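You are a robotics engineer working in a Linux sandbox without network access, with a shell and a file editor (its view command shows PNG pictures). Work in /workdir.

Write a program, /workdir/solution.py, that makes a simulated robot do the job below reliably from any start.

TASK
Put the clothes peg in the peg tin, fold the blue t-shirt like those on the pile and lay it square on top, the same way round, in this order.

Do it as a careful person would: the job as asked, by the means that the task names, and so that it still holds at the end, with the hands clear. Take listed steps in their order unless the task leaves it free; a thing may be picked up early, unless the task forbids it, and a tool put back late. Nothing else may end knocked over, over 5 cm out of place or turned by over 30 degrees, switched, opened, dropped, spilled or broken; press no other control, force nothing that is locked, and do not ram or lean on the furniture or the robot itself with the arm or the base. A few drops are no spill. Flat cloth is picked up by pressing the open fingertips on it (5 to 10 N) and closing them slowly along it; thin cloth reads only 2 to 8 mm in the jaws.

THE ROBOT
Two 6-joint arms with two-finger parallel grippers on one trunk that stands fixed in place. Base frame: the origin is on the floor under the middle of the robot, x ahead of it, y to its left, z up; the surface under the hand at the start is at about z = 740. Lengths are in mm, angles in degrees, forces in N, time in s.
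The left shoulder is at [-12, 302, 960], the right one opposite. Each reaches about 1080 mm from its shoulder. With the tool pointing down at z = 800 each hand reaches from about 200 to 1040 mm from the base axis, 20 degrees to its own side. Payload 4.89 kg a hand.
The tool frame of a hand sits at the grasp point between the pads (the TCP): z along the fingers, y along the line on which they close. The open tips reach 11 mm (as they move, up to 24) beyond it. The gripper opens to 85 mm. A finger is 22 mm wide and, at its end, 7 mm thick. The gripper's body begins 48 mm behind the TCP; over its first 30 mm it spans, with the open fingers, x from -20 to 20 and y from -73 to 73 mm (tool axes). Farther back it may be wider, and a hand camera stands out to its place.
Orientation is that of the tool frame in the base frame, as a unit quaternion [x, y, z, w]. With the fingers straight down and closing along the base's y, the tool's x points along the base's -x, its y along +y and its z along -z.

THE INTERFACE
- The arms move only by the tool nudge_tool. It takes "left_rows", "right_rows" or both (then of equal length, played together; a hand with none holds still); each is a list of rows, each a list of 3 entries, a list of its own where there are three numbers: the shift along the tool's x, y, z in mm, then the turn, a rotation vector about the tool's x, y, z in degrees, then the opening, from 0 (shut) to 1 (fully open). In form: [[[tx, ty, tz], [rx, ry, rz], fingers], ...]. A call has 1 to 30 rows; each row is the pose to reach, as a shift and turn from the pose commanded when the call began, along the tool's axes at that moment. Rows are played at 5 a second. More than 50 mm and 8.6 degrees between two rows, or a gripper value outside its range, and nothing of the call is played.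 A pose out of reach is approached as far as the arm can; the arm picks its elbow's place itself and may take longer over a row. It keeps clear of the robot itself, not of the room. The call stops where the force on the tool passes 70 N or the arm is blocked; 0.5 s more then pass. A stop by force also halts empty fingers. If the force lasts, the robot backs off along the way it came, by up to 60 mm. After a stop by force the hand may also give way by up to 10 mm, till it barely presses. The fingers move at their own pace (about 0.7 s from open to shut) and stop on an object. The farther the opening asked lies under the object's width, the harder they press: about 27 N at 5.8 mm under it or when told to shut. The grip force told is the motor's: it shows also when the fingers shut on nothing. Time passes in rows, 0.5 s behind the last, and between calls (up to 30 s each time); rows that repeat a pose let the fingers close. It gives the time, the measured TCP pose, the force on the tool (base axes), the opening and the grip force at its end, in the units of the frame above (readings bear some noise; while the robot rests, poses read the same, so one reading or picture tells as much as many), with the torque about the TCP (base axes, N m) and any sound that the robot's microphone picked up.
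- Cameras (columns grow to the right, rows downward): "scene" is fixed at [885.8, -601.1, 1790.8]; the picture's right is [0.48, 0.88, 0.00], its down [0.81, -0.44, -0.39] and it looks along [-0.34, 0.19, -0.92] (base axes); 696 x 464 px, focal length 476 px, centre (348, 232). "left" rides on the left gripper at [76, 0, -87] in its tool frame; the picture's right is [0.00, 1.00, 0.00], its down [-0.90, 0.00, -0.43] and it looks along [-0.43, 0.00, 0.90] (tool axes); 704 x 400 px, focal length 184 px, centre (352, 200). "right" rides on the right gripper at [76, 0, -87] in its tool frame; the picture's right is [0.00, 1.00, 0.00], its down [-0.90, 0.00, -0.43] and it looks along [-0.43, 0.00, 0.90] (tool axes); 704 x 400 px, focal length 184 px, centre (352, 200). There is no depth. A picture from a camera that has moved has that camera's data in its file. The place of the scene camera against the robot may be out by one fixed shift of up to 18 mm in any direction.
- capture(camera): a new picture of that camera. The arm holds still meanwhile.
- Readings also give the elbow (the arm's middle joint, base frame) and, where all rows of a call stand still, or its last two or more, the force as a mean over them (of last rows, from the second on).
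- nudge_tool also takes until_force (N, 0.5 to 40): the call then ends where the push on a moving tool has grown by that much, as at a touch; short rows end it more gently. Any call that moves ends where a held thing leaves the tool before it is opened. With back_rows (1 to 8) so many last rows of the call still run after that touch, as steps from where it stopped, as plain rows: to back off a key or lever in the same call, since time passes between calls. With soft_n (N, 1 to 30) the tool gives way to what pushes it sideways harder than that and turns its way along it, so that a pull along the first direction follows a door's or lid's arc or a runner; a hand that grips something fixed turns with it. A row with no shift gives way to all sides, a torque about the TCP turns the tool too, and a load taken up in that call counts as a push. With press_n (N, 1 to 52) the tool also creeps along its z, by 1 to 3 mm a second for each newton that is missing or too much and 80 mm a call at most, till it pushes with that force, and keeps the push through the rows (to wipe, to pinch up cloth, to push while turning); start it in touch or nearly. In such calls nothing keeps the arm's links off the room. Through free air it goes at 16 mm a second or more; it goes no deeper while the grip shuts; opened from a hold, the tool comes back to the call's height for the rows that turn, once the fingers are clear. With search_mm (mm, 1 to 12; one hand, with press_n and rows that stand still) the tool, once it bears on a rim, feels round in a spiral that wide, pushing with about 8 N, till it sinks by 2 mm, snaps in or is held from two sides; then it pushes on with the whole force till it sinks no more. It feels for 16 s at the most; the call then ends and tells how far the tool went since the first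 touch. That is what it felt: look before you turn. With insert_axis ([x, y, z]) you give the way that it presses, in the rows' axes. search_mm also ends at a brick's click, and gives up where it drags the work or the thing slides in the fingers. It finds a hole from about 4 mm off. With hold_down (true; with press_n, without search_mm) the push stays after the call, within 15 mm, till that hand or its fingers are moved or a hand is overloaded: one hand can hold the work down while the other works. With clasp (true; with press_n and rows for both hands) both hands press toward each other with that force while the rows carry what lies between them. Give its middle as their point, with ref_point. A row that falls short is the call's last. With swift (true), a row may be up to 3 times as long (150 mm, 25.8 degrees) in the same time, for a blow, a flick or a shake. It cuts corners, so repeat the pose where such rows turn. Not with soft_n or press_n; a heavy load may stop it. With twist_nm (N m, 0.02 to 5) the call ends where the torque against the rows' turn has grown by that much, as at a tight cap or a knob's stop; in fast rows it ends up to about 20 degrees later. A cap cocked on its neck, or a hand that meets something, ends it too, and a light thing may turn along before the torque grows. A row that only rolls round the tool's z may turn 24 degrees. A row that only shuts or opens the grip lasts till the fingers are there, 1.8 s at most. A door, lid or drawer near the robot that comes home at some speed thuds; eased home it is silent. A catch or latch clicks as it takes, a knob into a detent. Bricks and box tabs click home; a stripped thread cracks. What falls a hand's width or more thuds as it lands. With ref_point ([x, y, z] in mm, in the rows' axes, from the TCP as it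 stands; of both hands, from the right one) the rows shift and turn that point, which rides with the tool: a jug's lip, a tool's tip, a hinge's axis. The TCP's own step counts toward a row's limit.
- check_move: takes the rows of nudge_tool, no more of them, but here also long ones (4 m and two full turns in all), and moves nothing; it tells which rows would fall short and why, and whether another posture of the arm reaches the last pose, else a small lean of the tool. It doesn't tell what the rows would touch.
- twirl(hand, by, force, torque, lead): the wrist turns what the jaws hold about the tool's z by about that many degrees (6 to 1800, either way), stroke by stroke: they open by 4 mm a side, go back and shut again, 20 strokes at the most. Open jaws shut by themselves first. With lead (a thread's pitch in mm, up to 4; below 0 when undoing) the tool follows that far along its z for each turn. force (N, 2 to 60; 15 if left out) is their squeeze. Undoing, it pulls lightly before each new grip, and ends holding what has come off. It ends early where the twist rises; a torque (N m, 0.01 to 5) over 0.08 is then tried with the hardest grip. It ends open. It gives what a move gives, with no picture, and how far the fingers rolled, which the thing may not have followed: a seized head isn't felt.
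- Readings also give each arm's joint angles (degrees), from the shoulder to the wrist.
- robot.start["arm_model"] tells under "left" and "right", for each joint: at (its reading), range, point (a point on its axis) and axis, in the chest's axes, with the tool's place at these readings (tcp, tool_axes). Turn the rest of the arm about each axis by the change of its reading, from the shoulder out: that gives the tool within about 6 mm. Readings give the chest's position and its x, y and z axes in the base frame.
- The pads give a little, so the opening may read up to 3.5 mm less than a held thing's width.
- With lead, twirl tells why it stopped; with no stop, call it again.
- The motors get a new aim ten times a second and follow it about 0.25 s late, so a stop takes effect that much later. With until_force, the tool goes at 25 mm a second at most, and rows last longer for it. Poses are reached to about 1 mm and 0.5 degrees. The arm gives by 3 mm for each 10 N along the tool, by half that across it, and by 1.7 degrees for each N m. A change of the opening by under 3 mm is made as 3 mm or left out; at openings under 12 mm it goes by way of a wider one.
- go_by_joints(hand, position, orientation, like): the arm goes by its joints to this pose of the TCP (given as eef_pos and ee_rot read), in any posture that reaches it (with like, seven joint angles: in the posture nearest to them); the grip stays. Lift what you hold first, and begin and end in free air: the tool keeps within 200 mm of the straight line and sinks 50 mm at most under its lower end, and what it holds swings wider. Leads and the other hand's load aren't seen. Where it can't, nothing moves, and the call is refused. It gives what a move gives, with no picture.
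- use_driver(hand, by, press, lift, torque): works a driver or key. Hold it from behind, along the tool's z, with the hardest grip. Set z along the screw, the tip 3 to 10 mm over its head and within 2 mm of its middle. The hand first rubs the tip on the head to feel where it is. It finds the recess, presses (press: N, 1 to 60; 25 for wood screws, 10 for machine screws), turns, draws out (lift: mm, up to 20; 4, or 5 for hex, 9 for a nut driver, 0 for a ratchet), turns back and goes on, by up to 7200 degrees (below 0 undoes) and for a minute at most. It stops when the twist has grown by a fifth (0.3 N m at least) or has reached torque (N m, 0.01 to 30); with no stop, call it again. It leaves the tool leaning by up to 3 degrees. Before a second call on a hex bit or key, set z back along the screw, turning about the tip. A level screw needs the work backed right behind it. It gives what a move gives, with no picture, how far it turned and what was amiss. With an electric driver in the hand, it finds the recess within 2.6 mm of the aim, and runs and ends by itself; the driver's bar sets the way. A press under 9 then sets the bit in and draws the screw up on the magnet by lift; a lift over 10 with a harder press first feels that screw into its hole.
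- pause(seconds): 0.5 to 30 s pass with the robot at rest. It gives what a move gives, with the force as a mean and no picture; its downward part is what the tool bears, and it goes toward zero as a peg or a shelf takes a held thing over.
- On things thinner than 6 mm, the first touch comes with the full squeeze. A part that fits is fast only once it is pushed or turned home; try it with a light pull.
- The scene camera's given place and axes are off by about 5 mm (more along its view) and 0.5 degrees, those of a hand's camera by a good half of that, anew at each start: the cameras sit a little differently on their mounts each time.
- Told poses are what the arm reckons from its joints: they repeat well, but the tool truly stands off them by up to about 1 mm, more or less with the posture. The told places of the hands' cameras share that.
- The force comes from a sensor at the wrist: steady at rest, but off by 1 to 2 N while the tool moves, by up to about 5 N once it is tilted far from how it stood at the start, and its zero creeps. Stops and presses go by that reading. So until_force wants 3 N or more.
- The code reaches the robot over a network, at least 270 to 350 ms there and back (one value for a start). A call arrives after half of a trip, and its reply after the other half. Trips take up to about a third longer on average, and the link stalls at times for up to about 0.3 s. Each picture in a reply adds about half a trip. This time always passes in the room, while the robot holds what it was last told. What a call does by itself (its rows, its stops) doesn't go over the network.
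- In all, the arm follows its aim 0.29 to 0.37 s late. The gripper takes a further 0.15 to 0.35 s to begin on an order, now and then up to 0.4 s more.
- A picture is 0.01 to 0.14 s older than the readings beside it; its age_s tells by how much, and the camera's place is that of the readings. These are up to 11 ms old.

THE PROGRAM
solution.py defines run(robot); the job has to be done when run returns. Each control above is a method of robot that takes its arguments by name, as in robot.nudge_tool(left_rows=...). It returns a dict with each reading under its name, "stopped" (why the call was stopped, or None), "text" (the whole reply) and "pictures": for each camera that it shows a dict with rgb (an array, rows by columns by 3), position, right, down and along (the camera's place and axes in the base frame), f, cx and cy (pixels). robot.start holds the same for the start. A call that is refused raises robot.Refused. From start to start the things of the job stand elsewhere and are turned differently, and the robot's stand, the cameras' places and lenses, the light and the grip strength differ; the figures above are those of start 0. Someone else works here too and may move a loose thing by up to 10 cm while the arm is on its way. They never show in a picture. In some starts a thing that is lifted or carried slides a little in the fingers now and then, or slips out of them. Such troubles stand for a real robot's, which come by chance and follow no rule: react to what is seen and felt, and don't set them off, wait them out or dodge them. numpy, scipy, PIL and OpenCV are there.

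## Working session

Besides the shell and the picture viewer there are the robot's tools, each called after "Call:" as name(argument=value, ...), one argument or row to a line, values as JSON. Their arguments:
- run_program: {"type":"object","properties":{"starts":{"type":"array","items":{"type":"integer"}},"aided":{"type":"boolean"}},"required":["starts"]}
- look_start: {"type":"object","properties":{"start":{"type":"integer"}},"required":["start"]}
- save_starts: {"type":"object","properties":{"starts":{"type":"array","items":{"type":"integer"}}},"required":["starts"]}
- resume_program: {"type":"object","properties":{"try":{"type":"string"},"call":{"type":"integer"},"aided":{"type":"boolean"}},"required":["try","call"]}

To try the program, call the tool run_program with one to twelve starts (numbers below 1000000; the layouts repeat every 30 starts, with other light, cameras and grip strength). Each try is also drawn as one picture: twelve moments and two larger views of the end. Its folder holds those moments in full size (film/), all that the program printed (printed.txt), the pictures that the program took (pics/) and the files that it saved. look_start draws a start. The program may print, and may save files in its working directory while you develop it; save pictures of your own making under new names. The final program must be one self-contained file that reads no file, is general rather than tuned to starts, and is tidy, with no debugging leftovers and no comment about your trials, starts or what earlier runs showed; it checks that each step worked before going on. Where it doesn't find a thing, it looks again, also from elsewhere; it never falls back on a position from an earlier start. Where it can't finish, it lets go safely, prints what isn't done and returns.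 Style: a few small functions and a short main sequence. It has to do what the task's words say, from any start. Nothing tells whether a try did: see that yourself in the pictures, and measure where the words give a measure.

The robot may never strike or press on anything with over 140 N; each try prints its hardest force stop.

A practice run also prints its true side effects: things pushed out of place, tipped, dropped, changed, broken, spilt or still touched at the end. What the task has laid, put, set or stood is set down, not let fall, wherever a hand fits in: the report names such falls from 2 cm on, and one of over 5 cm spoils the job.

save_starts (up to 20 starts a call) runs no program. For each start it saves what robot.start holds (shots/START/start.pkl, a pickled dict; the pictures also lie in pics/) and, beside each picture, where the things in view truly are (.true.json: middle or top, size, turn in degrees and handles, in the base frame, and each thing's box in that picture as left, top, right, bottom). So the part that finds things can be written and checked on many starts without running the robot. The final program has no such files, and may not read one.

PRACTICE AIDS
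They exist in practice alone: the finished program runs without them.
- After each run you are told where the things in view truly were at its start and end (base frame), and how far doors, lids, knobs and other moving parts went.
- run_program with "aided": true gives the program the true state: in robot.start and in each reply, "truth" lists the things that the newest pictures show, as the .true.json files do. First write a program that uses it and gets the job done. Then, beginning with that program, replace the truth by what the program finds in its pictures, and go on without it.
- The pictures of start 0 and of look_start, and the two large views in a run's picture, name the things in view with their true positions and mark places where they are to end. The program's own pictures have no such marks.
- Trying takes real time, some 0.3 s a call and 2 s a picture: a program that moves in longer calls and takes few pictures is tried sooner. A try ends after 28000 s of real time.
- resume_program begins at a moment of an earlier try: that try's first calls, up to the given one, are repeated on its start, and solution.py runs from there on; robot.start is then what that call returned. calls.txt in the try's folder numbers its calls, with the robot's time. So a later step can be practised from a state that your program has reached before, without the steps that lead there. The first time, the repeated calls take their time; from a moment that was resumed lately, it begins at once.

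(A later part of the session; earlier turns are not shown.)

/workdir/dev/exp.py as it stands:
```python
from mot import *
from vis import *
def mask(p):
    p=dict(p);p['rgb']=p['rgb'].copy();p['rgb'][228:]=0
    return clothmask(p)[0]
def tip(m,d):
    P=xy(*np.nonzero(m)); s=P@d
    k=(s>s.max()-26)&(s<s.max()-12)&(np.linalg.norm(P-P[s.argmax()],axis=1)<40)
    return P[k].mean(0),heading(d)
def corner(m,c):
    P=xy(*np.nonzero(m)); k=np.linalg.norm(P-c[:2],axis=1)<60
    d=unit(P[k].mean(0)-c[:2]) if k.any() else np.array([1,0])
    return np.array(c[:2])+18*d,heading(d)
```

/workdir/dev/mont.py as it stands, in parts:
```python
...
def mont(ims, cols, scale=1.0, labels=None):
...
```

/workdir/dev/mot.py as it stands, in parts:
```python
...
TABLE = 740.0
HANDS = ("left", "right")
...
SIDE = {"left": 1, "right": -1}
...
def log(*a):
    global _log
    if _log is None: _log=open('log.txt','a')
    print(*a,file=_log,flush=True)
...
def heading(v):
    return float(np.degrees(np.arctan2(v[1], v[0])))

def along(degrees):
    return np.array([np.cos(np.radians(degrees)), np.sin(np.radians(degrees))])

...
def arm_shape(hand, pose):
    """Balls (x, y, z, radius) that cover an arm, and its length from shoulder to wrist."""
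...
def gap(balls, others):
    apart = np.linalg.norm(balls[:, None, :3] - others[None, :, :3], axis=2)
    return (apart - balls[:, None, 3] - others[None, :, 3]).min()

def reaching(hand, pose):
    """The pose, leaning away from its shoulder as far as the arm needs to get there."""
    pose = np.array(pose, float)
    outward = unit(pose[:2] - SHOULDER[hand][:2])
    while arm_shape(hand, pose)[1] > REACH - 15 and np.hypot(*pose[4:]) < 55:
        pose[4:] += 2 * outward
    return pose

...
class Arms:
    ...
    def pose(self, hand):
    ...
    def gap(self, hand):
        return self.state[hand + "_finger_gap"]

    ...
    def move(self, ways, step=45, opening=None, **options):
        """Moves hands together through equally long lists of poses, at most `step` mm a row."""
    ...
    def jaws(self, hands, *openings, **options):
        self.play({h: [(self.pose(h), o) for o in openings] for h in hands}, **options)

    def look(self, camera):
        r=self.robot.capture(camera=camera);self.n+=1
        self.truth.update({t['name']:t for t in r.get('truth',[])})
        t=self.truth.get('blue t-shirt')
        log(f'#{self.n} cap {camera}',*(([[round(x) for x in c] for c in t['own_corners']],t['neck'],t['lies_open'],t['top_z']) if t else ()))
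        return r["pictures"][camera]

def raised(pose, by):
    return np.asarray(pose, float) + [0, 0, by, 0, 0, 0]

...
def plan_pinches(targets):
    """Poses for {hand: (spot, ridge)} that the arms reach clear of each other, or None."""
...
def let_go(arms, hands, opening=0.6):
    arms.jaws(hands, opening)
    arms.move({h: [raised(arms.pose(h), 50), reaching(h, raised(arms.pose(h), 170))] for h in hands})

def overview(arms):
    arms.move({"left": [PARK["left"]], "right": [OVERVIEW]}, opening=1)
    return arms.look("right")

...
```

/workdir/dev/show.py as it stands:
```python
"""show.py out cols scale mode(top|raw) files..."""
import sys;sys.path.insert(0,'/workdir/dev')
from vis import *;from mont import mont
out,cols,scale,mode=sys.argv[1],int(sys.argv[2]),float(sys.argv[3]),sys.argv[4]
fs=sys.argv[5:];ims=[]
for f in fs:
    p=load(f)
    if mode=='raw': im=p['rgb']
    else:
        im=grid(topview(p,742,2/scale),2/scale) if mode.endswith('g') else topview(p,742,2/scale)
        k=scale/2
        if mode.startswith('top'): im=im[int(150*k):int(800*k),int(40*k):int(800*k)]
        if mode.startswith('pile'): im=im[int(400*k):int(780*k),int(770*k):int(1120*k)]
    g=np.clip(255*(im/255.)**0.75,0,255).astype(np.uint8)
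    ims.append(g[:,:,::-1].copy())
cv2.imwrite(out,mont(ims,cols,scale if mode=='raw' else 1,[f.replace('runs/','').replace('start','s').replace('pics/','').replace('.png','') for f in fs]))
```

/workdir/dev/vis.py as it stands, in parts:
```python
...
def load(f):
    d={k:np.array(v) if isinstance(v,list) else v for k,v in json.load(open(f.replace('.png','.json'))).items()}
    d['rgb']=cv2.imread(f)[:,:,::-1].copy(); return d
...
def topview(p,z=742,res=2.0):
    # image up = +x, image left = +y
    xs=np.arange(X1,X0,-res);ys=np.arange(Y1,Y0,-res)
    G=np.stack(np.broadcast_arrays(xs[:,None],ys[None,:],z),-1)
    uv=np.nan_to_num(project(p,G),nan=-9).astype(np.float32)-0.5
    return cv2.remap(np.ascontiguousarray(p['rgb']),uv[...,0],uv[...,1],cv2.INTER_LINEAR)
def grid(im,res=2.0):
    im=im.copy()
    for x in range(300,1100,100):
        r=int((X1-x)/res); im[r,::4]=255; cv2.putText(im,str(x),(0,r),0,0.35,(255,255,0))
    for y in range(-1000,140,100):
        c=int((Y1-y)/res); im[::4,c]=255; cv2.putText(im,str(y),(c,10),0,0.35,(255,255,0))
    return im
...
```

```bash
cd /workdir; cat > dev/v.sh <<'E'
#!/bin/bash
# v.sh run : montage of hand-camera overviews (top view) and scene crops
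cd /workdir; cat runs/$1*/log.txt | cut -c1-${W:-170}; ls runs/$1*/pics | grep png | tr '\n' ' '
E
chmod +x dev/v.sh; dev/v.sh 010; cd runs/010_start18/pics; python /workdir/dev/show.py /tmp/a.png 3 1 raw $(ls *.png | tail -5)
```

```text
#1 cap right [[612, 8, 742], [390, -60, 750], [385, -413, 757], [763, -289, 741]] [543.0, -434.0, 742.0] 0.89 768.0
#2 [7 t=137]  l [604, -7, 765, 69, 0, 0] F[0.3, 0.0, 0.7] g43.3/0 r [745, -289, 767, -5, 0, 0] F[0.1, -0.1, 1.0] g42.4/0 
#3 [33 t=142] {'press_n': 7} l [605, -7, 766, 69, 0, 0] F[-0.1, 1.7, 8.5] g4.1/21 r [745, -289, 766, -5, 0, 0] F[0.7, 0.0, 6.5] g3.6/21 
#4 [61 t=145]  l [680, -9, 1226, 26, 8, -6] F[0.1, 0.0, -0.3] g4.1/20 r [598, -292, 1227, -48, 0, 0] F[0.4, 0.0, -0.5] g3.6/21 
#5 cap scene [[687, -10, 1202], [732, 19, 947], [563, -188, 764], [610, -306, 1216]] [563.0, -323.0, 987.0] 0.19 1221.0
#6 [79 t=148] {'until_force': 3} l [691, 23, 1228, 26, 7, -5] F[-0.4, -1.2, -0.1] g4.1/21 r [589, -322, 1228, -48, 0, 0] F[0.3, 2.0, 0.4] g3.6/21 stopped in row 6 (left h
w 339.55329229475836
#7 [118 t=155]  l [457, 15, 778, 26, 0, 0] F[0.5, -0.3, 0.1] g4.1/21 r [363, -313, 778, -48, 0, 0] F[0.4, 0.9, 0.4] g3.6/21 
#8 cap scene [[460, 17, 752], [687, 26, 744], [757, -244, 741], [375, -327, 767]] [543.0, -372.0, 742.0] 0.85 773.0
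#9 cap left [[460, 17, 752], [687, 26, 744], [757, -244, 741], [375, -327, 767]] [543.0, -372.0, 742.0] 0.85 773.0
#10 cap right [[460, 17, 752], [687, 26, 744], [757, -244, 741], [375, -327, 767]] [543.0, -372.0, 742.0] 0.85 773.0
#11 [141 t=158]  l [457, 15, 778, 26, 0, 0] F[0.6, 0.3, 0.1] g34.0/0 r [363, -313, 777, -48, 0, 0] F[-0.1, -0.2, 0.6] g34.9/0 
#12 [148 t=160]  l [457, 16, 948, 26, 0, 0] F[0.6, 0.6, -0.3] g34.0/0 r [362, -312, 948, -48, 0, 0] F[-0.1, 0.0, 0.1] g34.4/0 
#13 [151 t=163]  l [420, 130, 1131, 0, 0, 0] F[1.4, -0.3, -0.1] g85.3/0 r [620, -280, 1213, 0, 0, 0] F[-0.5, 0.1, -0.2] g85.3/0 
#14 cap right [[447, 17, 755], [684, 26, 744], [757, -244, 741], [374, -323, 770]] [544.0, -373.0, 742.0] 0.87 771.0
061_right.png 066_scene.png 070_scene.png 071_left.png 072_right.png 076_right.png 
```

View /tmp/a.png

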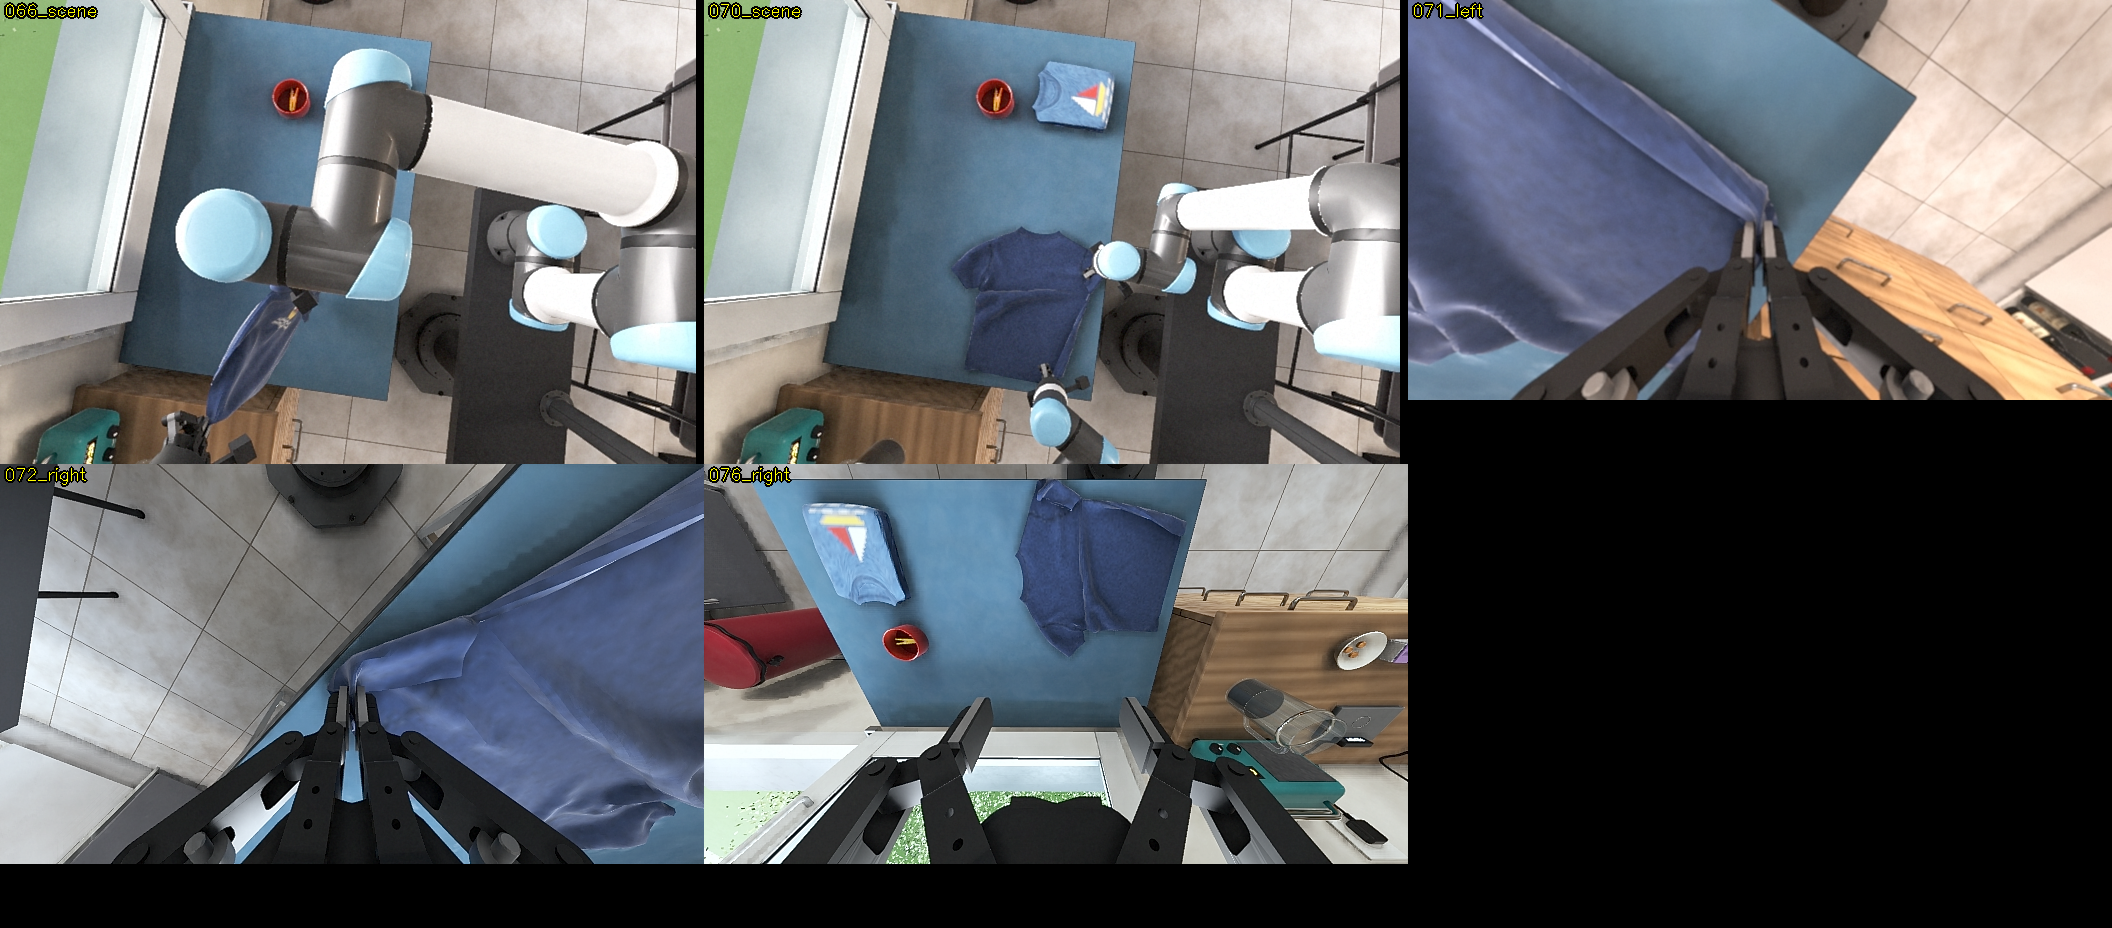

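```bash
cd /workdir; python dev/show.py /tmp/a.png 1 2.4 topg runs/010_start18/pics/076_right.png
```

```text
(no output)
```

View /tmp/a.png

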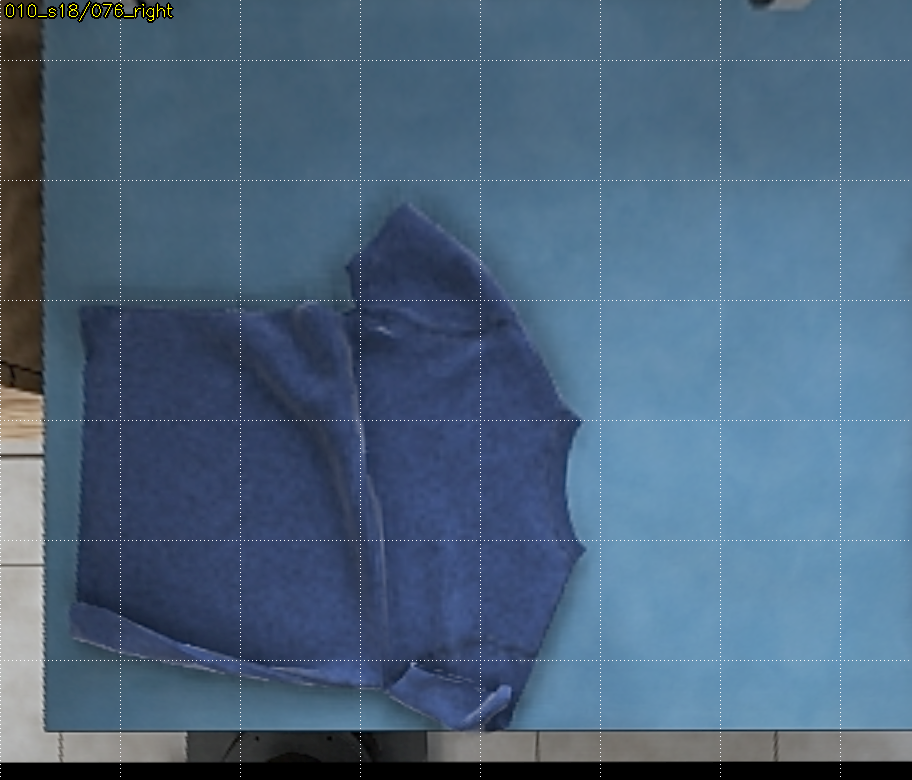

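```bash
cd /workdir; cat >> dev/exp.py <<'E'
def grab(a,ps,opening=0.5):
    a.move({h: [reaching(h, raised(p, 170)), raised(p, 60), p] for h, p in ps.items()}, step=[45, 45, 30], opening=opening)
    a.jaws(ps,opening,opening/2,0,0,press_n=7)
def arc(a,targets,heights,zend=772,turn=None,n=8,step=25):
    ways={}
    for h,t in targets.items():
        p=a.pose(h);q=p.copy();q[:2]=t;q[2]=zend
        if turn: q[3]+=turn[h]
        ways[h]=[]
        for s in np.linspace(0,np.pi,n+1)[1:]:
            w=p+(q-p)*(1-np.cos(s))/2;w[2]+=heights[h]*np.sin(s);ways[h].append(reaching(h,w))
    a.move(ways,step=step)
E
cat > solution.py <<'E'
import sys; sys.path.insert(0,'/workdir/dev')
from exp import *
def run(robot):
    a=Arms(robot)
    arc(a,{'left':(505,18),'right':(585,-245)},{'left':15,'right':85})
    a.look('scene')
    let_go(a,HANDS,0.4)
    m=mask(overview(a))
    ps=plan_pinches({'left':((680,19),45),'right':((763,-238),0)})
    grab(a,ps)
    arc(a,{'left':(585,18),'right':(505,-240)},{'left':30,'right':100})
    a.look('scene')
    let_go(a,HANDS,0.4)
    m=mask(overview(a))
E
python dev/mock.py 18
```

```text
time 27
```

Call:
resume_program(
  try="010_start18",
  call=48,
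  aided=true,
)

```text
start 18: the program ran to its end; ended at 189 s after 14 calls; force stops 0; side effects: none; picture: runs/011_start18/film.png
truly, at the start (base frame, mm): clothes peg middle [522.0, -123.0, 748.0], turned -88.0 degrees; peg tin middle [721.0, -736.0, 765.0], turned -85.0 degrees; blue t-shirt middle [558.0, -393.0, 774.0], its own corners (two of the hem, then the upper outer ends) [[551.0, -437.0, 741.0], [531.0, -386.0, 742.0], [548.0, -278.0, 741.0], [616.0, -433.0, 741.0]], the middle of its top edge [559.0, -364.0, 796.0], 18% lying open; folded t-shirt middle [502.0, -777.0, 771.0], turned -92.0 degrees; folded t-shirt middle [504.0, -778.0, 750.0], turned -93.0 degrees; coffee jug middle [827.0, 200.0, 975.0], turned 0.0 degrees
truly, at the end (base frame, mm): clothes peg middle [719.0, -740.0, 752.0], turned -88.0 degrees; peg tin middle [721.0, -736.0, 765.0], turned -85.0 degrees; blue t-shirt middle [527.0, -181.0, 750.0], its own corners (two of the hem, then the upper outer ends) [[513.0, 12.0, 746.0], [590.0, 20.0, 750.0], [505.0, -240.0, 755.0], [576.0, -266.0, 762.0]], the middle of its top edge [549.0, -377.0, 742.0], 43% lying open; coffee jug middle [827.0, 200.0, 975.0], turned 0.0 degrees; tablet dish middle [690.0, 395.0, 910.0], turned 180.0 degrees
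truly, parts that move: radio tuning knob turns from 0 (shut) to 270 (open) degrees: 0 at the start, 0 to 0 on the way, 0 at the end; radio volume knob turns from 0 (shut) to 270 (open) degrees: 0 at the start, 0 to 0 on the way, 0 at the end; right buffet top drawer slides from 0 (shut) to 290 (open) mm: 0 at the start, 0 to 0 on the way, 0 at the end; right buffet third drawer slides from 0 (shut) to 290 (open) mm: 0 at the start, 0 to 0 on the way, 0 at the end
```

```bash
cd /workdir; dev/v.sh 011; cd runs/011_start18/pics; python /workdir/dev/show.py /tmp/a.png 2 2 topg $(ls *right.png | tail -2)
```

```text
#1 [16 t=159]  l [505, 18, 772, 26, 0, 0] F[0.5, 0.4, 0.3] g4.1/21 r [585, -245, 772, -48, 0, 0] F[-0.5, -0.2, 1.3] g3.6/20 
#2 cap scene [[508, 20, 746], [688, 26, 744], [756, -244, 741], [597, -260, 761]] [544.0, -373.0, 742.0] 0.69 770.0
#3 [25 t=161]  l [505, 18, 772, 26, 0, 0] F[0.4, 0.5, 0.1] g34.0/0 r [585, -246, 772, -48, 0, 0] F[0.1, -0.1, 0.5] g34.4/0 
#4 [31 t=163]  l [505, 19, 942, 26, 0, 0] F[0.7, 0.8, 0.0] g34.0/0 r [584, -246, 942, -48, 0, 0] F[-0.3, 0.0, 0.5] g34.4/0 
#5 [32 t=165]  l [420, 130, 1129, 0, 0, 0] F[1.0, 1.2, 0.0] g85.3/0 r [619, -280, 1213, 0, 0, 0] F[-0.5, 0.2, -0.1] g85.3/0 
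#6 cap right [[507, 19, 746], [688, 26, 744], [756, -244, 741], [601, -258, 757]] [544.0, -374.0, 742.0] 0.7 772.0
#7 [36 t=169]  l [679, 18, 766, 45, 0, 0] F[0.7, 0.4, 0.2] g42.4/0 r [762, -240, 765, 0, 0, 0] F[-0.7, -0.3, 1.3] g42.4/0 
#8 [72 t=177] {'press_n': 7} l [680, 18, 765, 45, 0, 0] F[1.2, -0.2, 7.0] g3.2/9 r [762, -240, 766, 0, 0, 0] F[-0.9, -0.1, 6.6] g4.1/20 
#9 [92 t=181]  l [585, 19, 770, 45, 0, 0] F[0.2, 0.0, 2.5] g3.2/9 r [505, -240, 772, 0, 0, 0] F[1.2, -0.1, 10.6] g3.6/21 
#10 cap scene [[507, 20, 746], [589, 24, 747], [503, -240, 747], [574, -260, 764]] [550.0, -371.0, 742.0] 0.42 777.0
#11 [115 t=184]  l [585, 19, 770, 45, 0, 0] F[0.4, 0.6, 2.1] g34.4/0 r [505, -240, 774, 0, 0, 0] F[-0.4, 0.5, 2.0] g33.2/0 
#12 [123 t=186]  l [585, 19, 940, 45, 0, 0] F[-0.3, 0.4, -0.2] g34.4/0 r [504, -240, 938, 0, 0, 0] F[-0.6, -0.7, 0.2] g34.0/0 
#13 [124 t=189]  l [420, 131, 1130, 0, 0, 0] F[0.2, 0.3, 0.1] g85.3/0 r [621, -281, 1213, 0, 0, 0] F[-0.7, -0.3, 0.2] g85.3/0 
#14 cap right [[513, 12, 746], [590, 20, 750], [505, -240, 755], [576, -266, 762]] [549.0, -377.0, 742.0] 0.43 779.0
073_scene.png 077_right.png 083_scene.png 087_right.png 
```

View /tmp/a.png

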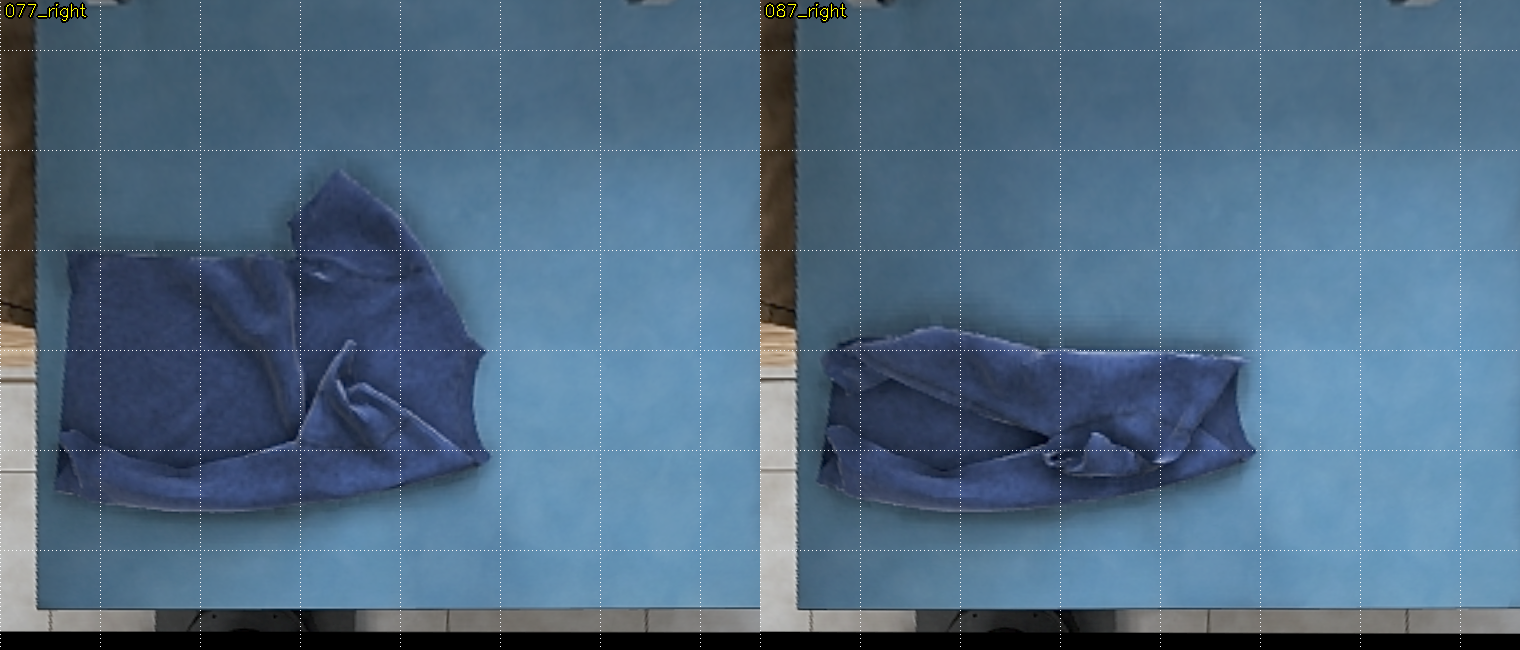

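```bash
cd /workdir; cat >> dev/exp.py <<'E'
def flip(a,ang=90,mid=(450,-170),hang=330,slack=14):
    now={h:a.pose(h) for h in HANDS}
    d=now['left'][:2]-now['right'][:2];w=np.linalg.norm(d)
    yaws={h:now[h][3]+ang-heading(d) for h in HANDS}
    def both(x,z,w): return {h:reaching(h,(*(np.array(mid)+x*along(ang-90)+SIDE[h]*w/2*along(ang)),z,yaws[h],0,0)) for h in HANDS}
    def go(ws,**k): return a.move({h:[q[h] for q in ws] for h in HANDS},**k)
    top=TABLE+hang+70
    go([{h:reaching(h,raised(now[h],100)) for h in HANDS},both(200,top,w-10)])
    go([both(200,top,w+150)],step=8,until_force=3)
    a.look('scene')
    w=np.linalg.norm(a.pose('left')[:2]-a.pose('right')[:2])-slack;log('w',w)
    go([both(hang+50,top,w),both(hang+40,top-70,w),both(70,805,w),both(0,772,w)],step=[35,30,35,25])
E
cat > solution.py <<'E'
import sys; sys.path.insert(0,'/workdir/dev')
from exp import *
def run(robot):
    a=Arms(robot)
    ps=plan_pinches({'left':((575,-12),99),'right':((633,-384),99)})
    grab(a,ps)
    flip(a)
    a.look('scene')
    let_go(a,HANDS,0.4)
    m=mask(overview(a))
E
python dev/mock.py 18
```

```text
time 23
```

Call:
resume_program(
  try="009_start18",
  call=41,
  aided=true,
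)

```text
start 18: the program ran to its end; ended at 165 s after 11 calls; force stops 0; side effects: none; picture: runs/012_start18/film.png
truly, at the start (base frame, mm): clothes peg middle [522.0, -123.0, 748.0], turned -88.0 degrees; peg tin middle [721.0, -736.0, 765.0], turned -85.0 degrees; blue t-shirt middle [558.0, -393.0, 774.0], its own corners (two of the hem, then the upper outer ends) [[551.0, -437.0, 741.0], [531.0, -386.0, 742.0], [548.0, -278.0, 741.0], [616.0, -433.0, 741.0]], the middle of its top edge [559.0, -364.0, 796.0], 18% lying open; folded t-shirt middle [502.0, -777.0, 771.0], turned -92.0 degrees; folded t-shirt middle [504.0, -778.0, 750.0], turned -93.0 degrees; coffee jug middle [827.0, 200.0, 975.0], turned 0.0 degrees
truly, at the end (base frame, mm): clothes peg middle [719.0, -740.0, 752.0], turned -88.0 degrees; peg tin middle [721.0, -736.0, 765.0], turned -85.0 degrees; blue t-shirt middle [558.0, -205.0, 745.0], its own corners (two of the hem, then the upper outer ends) [[479.0, 28.0, 745.0], [684.0, 11.0, 742.0], [768.0, -317.0, 746.0], [579.0, -307.0, 747.0]], the middle of its top edge [525.0, -403.0, 742.0], 75% lying open; coffee jug middle [827.0, 200.0, 975.0], turned 0.0 degrees; tablet dish middle [690.0, 395.0, 910.0], turned 180.0 degrees
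truly, parts that move: radio tuning knob turns from 0 (shut) to 270 (open) degrees: 0 at the start, 0 to 0 on the way, 0 at the end; radio volume knob turns from 0 (shut) to 270 (open) degrees: 0 at the start, 0 to 0 on the way, 0 at the end
```

```bash
cd /workdir; cat > dev/mix.py <<'E'
"""mix.py run [n]: last n pictures of a run: right cam overviews as top views, others raw"""
import sys,glob;sys.path.insert(0,'/workdir/dev')
from vis import *;from mont import mont
fs=sorted(glob.glob(f'/workdir/runs/{sys.argv[1]}*/pics/*.png'))
sel=sys.argv[2] if len(sys.argv)>2 else ''
if sel.isdigit(): fs=fs[-int(sel):]
elif sel: fs=[f for f in fs if any(s in f.split('/')[-1] for s in sel.split(','))]
ims=[]
for f in fs:
    p=load(f)
    if 'scene' in f or p['position'][2]<1000: im=p['rgb']
    elif p['position'][1]<-600: im=grid(topview(p,782,0.8),0.8)[480:980,950:1450]
    else: im=grid(topview(p,742,1.0),1.0)[260:790,50:690]
    ims.append(np.clip(255*(im/255.)**0.75,0,255).astype(np.uint8)[:,:,::-1].copy())
cv2.imwrite('/tmp/a.png',mont(ims,min(len(ims),2 if len(ims)==4 else 3),1 if len(ims)<3 else 0.8,[f.split('/')[-1] for f in fs]))
E
dev/v.sh 012; python dev/mix.py 012
```

```text
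#1 [5 t=137]  l [574, -10, 765, -81, 0, 0] F[0.8, 0.3, 1.9] g43.3/1 r [633, -386, 767, -81, 0, 0] F[-0.1, -0.4, 0.5] g42.4/0 
#2 [46 t=145] {'press_n': 7} l [575, -10, 766, -81, 0, 0] F[-1.1, 1.6, 8.7] g4.3/5 r [633, -386, 766, -81, 0, 0] F[-1.1, 0.1, 7.0] g3.6/21 
#3 [62 t=148]  l [650, 15, 1137, -90, 0, 0] F[0.6, 0.4, -0.6] g4.3/5 r [650, -356, 1138, -90, 0, 0] F[-0.2, 0.0, -0.2] g3.6/21 
#4 [70 t=150] {'until_force': 3} l [651, 37, 1137, -90, 0, 0] F[0.6, -1.3, 0.3] g4.3/5 r [650, -377, 1138, -90, 0, 0] F[-0.3, 1.3, 0.1] g3.6/21 stopped in row 5 (right ha
#5 cap scene [[659, 34, 1085], [632, 3, 870], [622, -320, 791], [664, -302, 991]] [650.0, -406.0, 1038.0] 0.13 1130.0
w 400.50043425791483
#6 [94 t=156]  l [450, 34, 773, -90, 0, 0] F[1.7, 0.3, 0.6] g4.3/5 r [451, -371, 772, -90, 0, 0] F[0.8, 0.3, 0.8] g3.6/21 
#7 cap scene [[478, 33, 746], [686, 12, 742], [768, -317, 746], [578, -308, 748]] [524.0, -403.0, 742.0] 0.75 763.0
#8 [104 t=158]  l [450, 34, 772, -90, 0, 0] F[1.1, 0.2, 0.1] g34.4/0 r [451, -371, 771, -90, 0, 0] F[0.3, -0.3, 0.5] g33.6/0 
#9 [109 t=160]  l [449, 34, 943, -90, 0, 0] F[0.4, 0.5, -0.2] g34.4/0 r [451, -372, 942, -90, 0, 0] F[-0.5, -0.2, 0.0] g33.6/0 
#10 [110 t=164]  l [420, 130, 1129, 0, 0, 0] F[0.0, 0.3, -0.8] g84.8/0 r [622, -282, 1212, 0, 0, 0] F[-0.3, -0.4, 0.2] g85.3/0 
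#11 cap right [[479, 28, 745], [684, 11, 742], [768, -317, 746], [579, -307, 747]] [525.0, -403.0, 742.0] 0.75 761.0
067_scene.png 069_scene.png 073_right.png 
```

View /tmp/a.png

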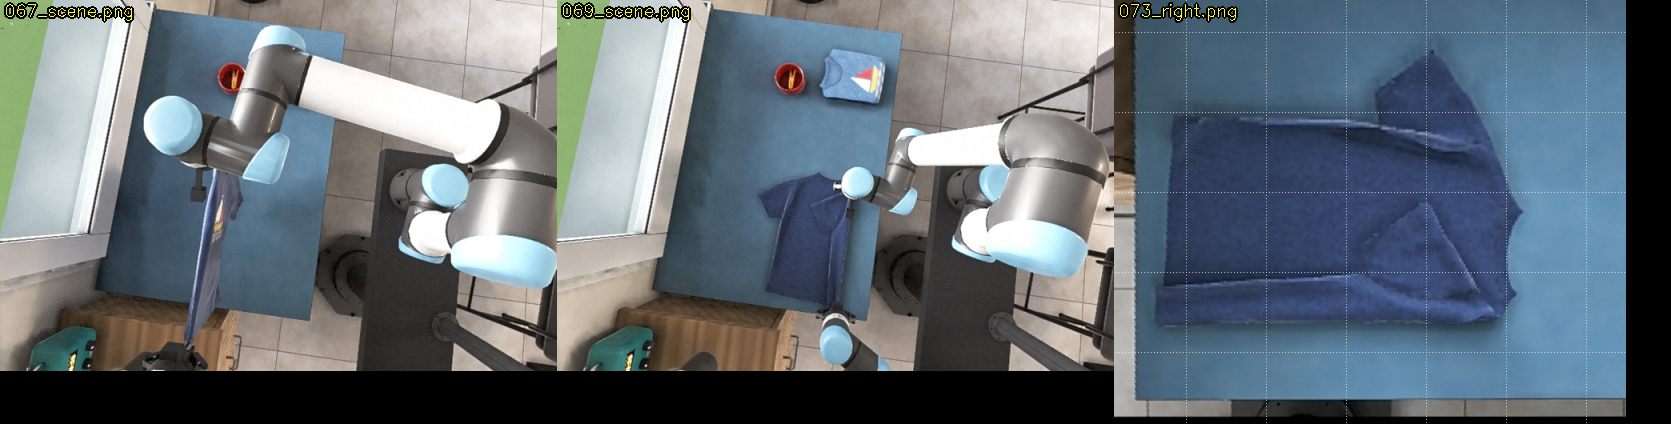

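```bash
cd /workdir; tail -3 runs/012_start18/calls.txt; cat >> dev/exp.py <<'E'
def turn_over(a,targets,ends,rise=0.26,step=22):
    ways={}
    for h,t in targets.items():
        p=a.pose(h);q=p.copy();q[:2]=t;q[2]=ends[h];d=np.linalg.norm(q[:2]-p[:2])
        ways[h]=[reaching(h,raised(p+(q-p)*s,k*rise*d)) for s,k in((0.1,0.6),(0.3,1),(0.5,0.85),(0.85,0.1),(1,0))]
    for i in range(5):
        if len(ways)==2: log('gap',round(gap(arm_shape('left',ways['left'][i])[0],arm_shape('right',ways['right'][i])[0])),[round(arm_shape(h,ways[h][i])[1]) for h in HANDS])
    a.move(ways,step=step)
def P(x,y,yaw,lx=0,ly=0):
    l=np.radians(np.hypot(lx,ly));return np.array([x,y,TABLE+2+24*np.cos(l)+11*np.sin(l),yaw,lx,ly])
E
cat > solution.py <<'E'
import sys; sys.path.insert(0,'/workdir/dev')
from exp import *
def run(robot):
    a=Arms(robot)
    grab(a,{'left':P(676,0,-90),'right':P(762,-306,-90)},0.4)
    turn_over(a,{'left':(572,6),'right':(490,-304)},{'left':772,'right':780})
    let_go(a,HANDS,0.4)
    m=mask(overview(a))
    a.move({'left':[(400,50,1000,0,20,0)],'right':[(680,-150,1000,0,-20,0)]},opening=0.4)
    grab(a,{'left':P(465,18,0,20),'right':P(605,4,0,-20)},0.45)
    turn_over(a,{'left':(462,-372),'right':(603,-372)},{'left':785,'right':785},rise=0.3)
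    a.look('scene')
    let_go(a,HANDS,0.4)
    m=mask(overview(a))
E
python dev/mock.py 18; cut -c1-140 /tmp/mock_start18/log.txt
```

```text
50 160.4 s nudge_tool
51 164.0 s nudge_tool
52 164.3 s capture
time 35
#1 [0 t=4]  l [676, 0, 766, -90, 0, 0] F[0.0, 0.0, 0.0] g34.0/0 r [762, -306, 766, -90, 0, 0] F[0.0, 0.0, 0.0] g34.0/0 
#2 [0 t=6] {'press_n': 7} l [676, 0, 766, -90, 0, 0] F[0.0, 0.0, 0.0] g4/25 r [762, -306, 766, -90, 0, 0] F[0.0, 0.0, 0.0] g4/25 
gap 152 [629, 580]
gap 150 [612, 532]
gap 146 [594, 478]
gap 148 [562, 374]
gap 156 [549, 333]
#3 [0 t=10]  l [572, 6, 772, -90, 0, 0] F[0.0, 0.0, 0.0] g4/25 r [490, -304, 780, -90, 0, 0] F[0.0, 0.0, 0.0] g4/25 
#4 [0 t=11]  l [572, 6, 772, -90, 0, 0] F[0.0, 0.0, 0.0] g34.0/0 r [490, -304, 780, -90, 0, 0] F[0.0, 0.0, 0.0] g34.0/0 
#5 [0 t=13]  l [572, 6, 942, -90, 0, 0] F[0.0, 0.0, 0.0] g34.0/0 r [490, -304, 950, -90, 0, 0] F[0.0, 0.0, 0.0] g34.0/0 
#6 [0 t=16]  l [420, 130, 1130, 0, 0, 0] F[0.0, 0.0, 0.0] g85.0/0 r [620, -280, 1213, 0, 0, 0] F[0.0, 0.0, 0.0] g85.0/0 
#7 cap right [[551, -437, 741], [531, -386, 742], [548, -278, 741], [616, -433, 741]] [559.0, -364.0, 796.0] 0.18 857.0
#8 [0 t=18]  l [400, 50, 1000, 0, 20, 0] F[0.0, 0.0, 0.0] g34.0/0 r [680, -150, 1000, 0, -20, 0] F[0.0, 0.0, 0.0] g34.0/0 
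#9 [0 t=21]  l [465, 18, 768, 0, 20, 0] F[0.0, 0.0, 0.0] g38.2/0 r [605, 4, 768, 0, -20, 0] F[0.0, 0.0, 0.0] g38.2/0 
#10 [0 t=23] {'press_n': 7} l [465, 18, 768, 0, 20, 0] F[0.0, 0.0, 0.0] g4/25 r [605, 4, 768, 0, -20, 0] F[0.0, 0.0, 0.0] g4/25 
gap 38 [442, 646]
gap 38 [518, 623]
gap 38 [581, 590]
gap 39 [693, 536]
gap 39 [747, 528]
#11 [0 t=28]  l [462, -372, 785, 0, 20, 0] F[0.0, 0.0, 0.0] g4/25 r [603, -372, 785, 0, -20, 0] F[0.0, 0.0, 0.0] g4/25 
#12 cap scene [[551, -437, 741], [531, -386, 742], [548, -278, 741], [616, -433, 741]] [559.0, -364.0, 796.0] 0.18 857.0
#13 [0 t=30]  l [462, -372, 785, 0, 20, 0] F[0.0, 0.0, 0.0] g34.0/0 r [603, -372, 785, 0, -20, 0] F[0.0, 0.0, 0.0] g34.0/0 
#14 [0 t=32]  l [462, -372, 955, 0, 20, 0] F[0.0, 0.0, 0.0] g34.0/0 r [603, -372, 955, 0, -20, 0] F[0.0, 0.0, 0.0] g34.0/0 
#15 [0 t=35]  l [420, 130, 1130, 0, 0, 0] F[0.0, 0.0, 0.0] g85.0/0 r [620, -280, 1213, 0, 0, 0] F[0.0, 0.0, 0.0] g85.0/0 
#16 cap right [[551, -437, 741], [531, -386, 742], [548, -278, 741], [616, -433, 741]] [559.0, -364.0, 796.0] 0.18 857.0
```

Call:
resume_program(
  try="012_start18",
  call=51,
  aided=true,
)

```text
start 18: the program crashed; ended at 169 s after 1 calls; force stops 1, the hardest at 70 N; side effects: none; picture: runs/013_start18/film.png
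truly, at the start (base frame, mm): clothes peg middle [522.0, -123.0, 748.0], turned -88.0 degrees; peg tin middle [721.0, -736.0, 765.0], turned -85.0 degrees; blue t-shirt middle [558.0, -393.0, 774.0], its own corners (two of the hem, then the upper outer ends) [[551.0, -437.0, 741.0], [531.0, -386.0, 742.0], [548.0, -278.0, 741.0], [616.0, -433.0, 741.0]], the middle of its top edge [559.0, -364.0, 796.0], 18% lying open; folded t-shirt middle [502.0, -777.0, 771.0], turned -92.0 degrees; folded t-shirt middle [504.0, -778.0, 750.0], turned -93.0 degrees; coffee jug middle [827.0, 200.0, 975.0], turned 0.0 degrees
truly, at the end (base frame, mm): clothes peg middle [719.0, -740.0, 752.0], turned -88.0 degrees; peg tin middle [721.0, -736.0, 765.0], turned -85.0 degrees; blue t-shirt middle [558.0, -205.0, 745.0], its own corners (two of the hem, then the upper outer ends) [[479.0, 28.0, 745.0], [684.0, 11.0, 742.0], [768.0, -317.0, 746.0], [579.0, -307.0, 747.0]], the middle of its top edge [525.0, -403.0, 742.0], 75% lying open; coffee jug middle [827.0, 200.0, 975.0], turned 0.0 degrees; radio tuning knob middle [949.0, 141.0, 956.0], turned to 0.0 degrees (shut 0.0, open 270.0); radio volume knob middle [949.0, 188.0, 956.0], turned to 0.0 degrees (shut 0.0, open 270.0); right buffet top drawer middle [775.0, 400.0, 776.0], slid to 0.0 (shut 0.0, open 290.0); radio middle [1000.0, 240.0, 996.0], turned -90.0 degrees
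truly, parts that move: radio tuning knob turns from 0 (shut) to 270 (open) degrees: 0 at the start, 0 to 0 on the way, 0 at the end; radio volume knob turns from 0 (shut) to 270 (open) degrees: 0 at the start, 0 to 0 on the way, 0 at the end; right buffet top drawer slides from 0 (shut) to 290 (open) mm: 0 at the start, 0 to 0 on the way, 0 at the end
Traceback (most recent call last):
  File "solution.py", line 5, in run
    grab(a,{'left':P(676,0,-90),'right':P(762,-306,-90)},0.4)
    ~~~~^^^^^^^^^^^^^^^^^^^^^^^^^^^^^^^^^^^^^^^^^^^^^^^^^^^^^
  File "/workdir/dev/exp.py", line 15, in grab
    a.move({h: [reaching(h, raised(p, 170)), raised(p, 60), p] for h, p in ps.items()}, step=[45, 45, 30], opening=opening)
    ~~~~~~^^^^^^^^^^^^^^^^^^^^^^^^^^^^^^^^^^^^^^^^^^^^^^^^^^^^^^^^^^^^^^^^^^^^^^^^^^^^^^^^^^^^^^^^^^^^^^^^^^^^^^^^^^^^^^^^^
  File "/workdir/dev/mot.py", line 133, in move
    return self.play(paths, **options)
           ~~~~~~~~~^^^^^^^^^^^^^^^^^^
  File "/workdir/dev/mot.py", line 113, in play
    raise Setback(self.state["stopped"])
mot.Setback: stopped in row 18 (left hand): the force on the tool passed its limit at 70 N (the readings are from after the stop); the commanded pose is now the measured one
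```

```bash
cd /workdir; dev/v.sh 013 | grep -v ^gap; python dev/mix.py 013
```

```text
#1 [3 t=168]  l [674, -2, 817, -90, 0, 0] F[-0.9, -0.1, 1.4] g34.4/0 r [760, -304, 817, -90, 0, 0] F[-1.8, 0.2, 2.2] g34.4/0 stopped in row 18 (left hand): the force on tls: cannot access 'runs/013*/pics': No such file or directory
Traceback (most recent call last):
  File "/workdir/dev/mix.py", line 15, in <module>
    cv2.imwrite('/tmp/a.png',mont(ims,min(len(ims),2 if len(ims)==4 else 3),1 if len(ims)<3 else 0.8,[f.split('/')[-1] for f in fs]))
                             ~~~~^^^^^^^^^^^^^^^^^^^^^^^^^^^^^^^^^^^^^^^^^^^^^^^^^^^^^^^^^^^^^^^^^^^^^^^^^^^^^^^^^^^^^^^^^^^^^^^^^^^
  File "/workdir/dev/mont.py", line 11, in mont
    h=max(i.shape[0] for i in out);w=max(i.shape[1] for i in out)
ValueError: max() iterable argument is empty
```

View /tmp/a.png

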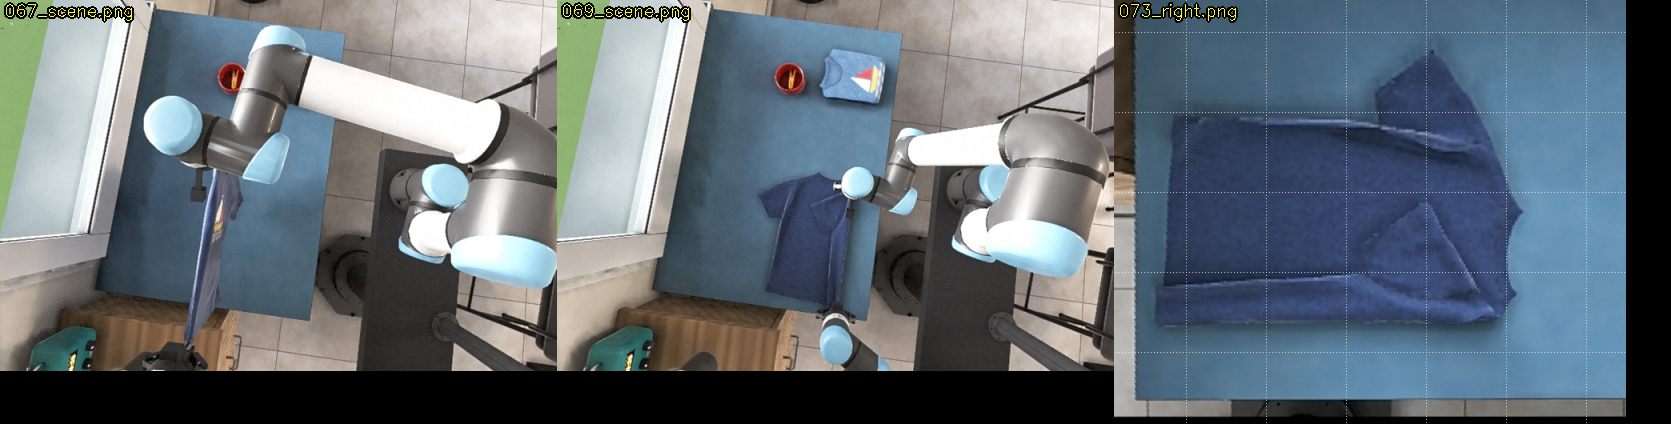

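```bash
cd /workdir; ls runs/013_start18/film; python - <<'E'
import cv2,glob,sys
sys.path.insert(0,'dev');from mont import mont
fs=sorted(glob.glob('runs/013_start18/film/*'));print(cv2.imread(fs[-1]).shape)
cv2.imwrite('/tmp/a.png',mont(fs[-3:],3,0.9))
E
```

```text
00_130s.png
01_130s.png
02_137s.png
03_137s.png
04_145s.png
05_145s.png
06_156s.png
07_156s.png
08_168s.png
09_168s.png
10_169s.png
11_169s.png
(400, 640, 3)
```

View /tmp/a.png

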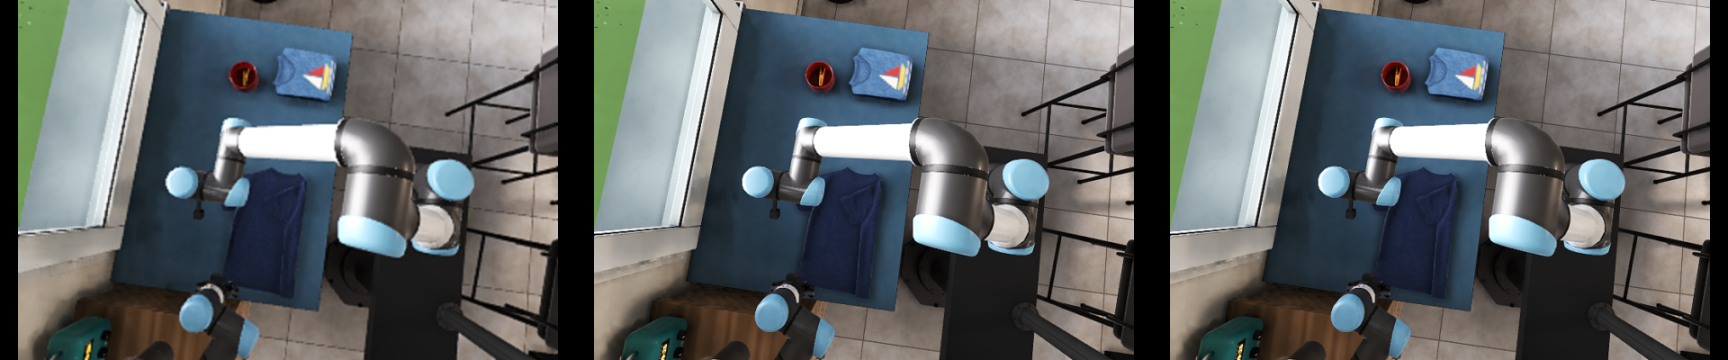

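```bash
cd /workdir; python - <<'E'
import sys,glob;sys.path.insert(0,'dev')
import vis;from vis import *;from mont import mont
vis.X0,vis.X1,vis.Y0,vis.Y1=400,1000,-100,400
ims=[]
def tv(f):
    p=load(f);im=topview(p,900,1.5)
    for x in range(400,1000,50): im[min(399,int((1000-x)/1.5)),::(3 if x%100==0 else 8)]=255
    for y in range(-50,400,50): im[::(3 if y%100==0 else 8),int((400-y)/1.5)]=255
    return im[:,:,::-1].copy()
fs=['runs/012_start18/pics/073_right.png']+[f'shots/{s}/pics/000_left.png' for s in (0,1,2,3,4,5,6,7,8,9,10)]
cv2.imwrite('/tmp/a.png',mont([tv(f) for f in fs],6,0.9,[f.split('/')[1] for f in fs]))
import json
for s in range(30):
    o={}
    for c in['scene','left','right']:
        for t in json.load(open(f'shots/{s}/pics/000_{c}.true.json'))['things']:
            if 'jug' in t['name'] or 'top drawer' in t['name']: o[t['name'][-6:]]=t['centre']
    if s%3==0: print(s,o)
E
```

```text
0 {'ee jug': [827.0, 200.0, 975.0]}
3 {'ee jug': [827.0, 200.0, 975.0]}
6 {'ee jug': [827.0, 200.0, 975.0]}
9 {'ee jug': [827.0, 200.0, 975.0]}
12 {}
15 {}
18 {'ee jug': [827.0, 200.0, 975.0]}
21 {}
24 {'ee jug': [827.0, 200.0, 975.0]}
27 {'ee jug': [827.0, 200.0, 975.0]}
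```

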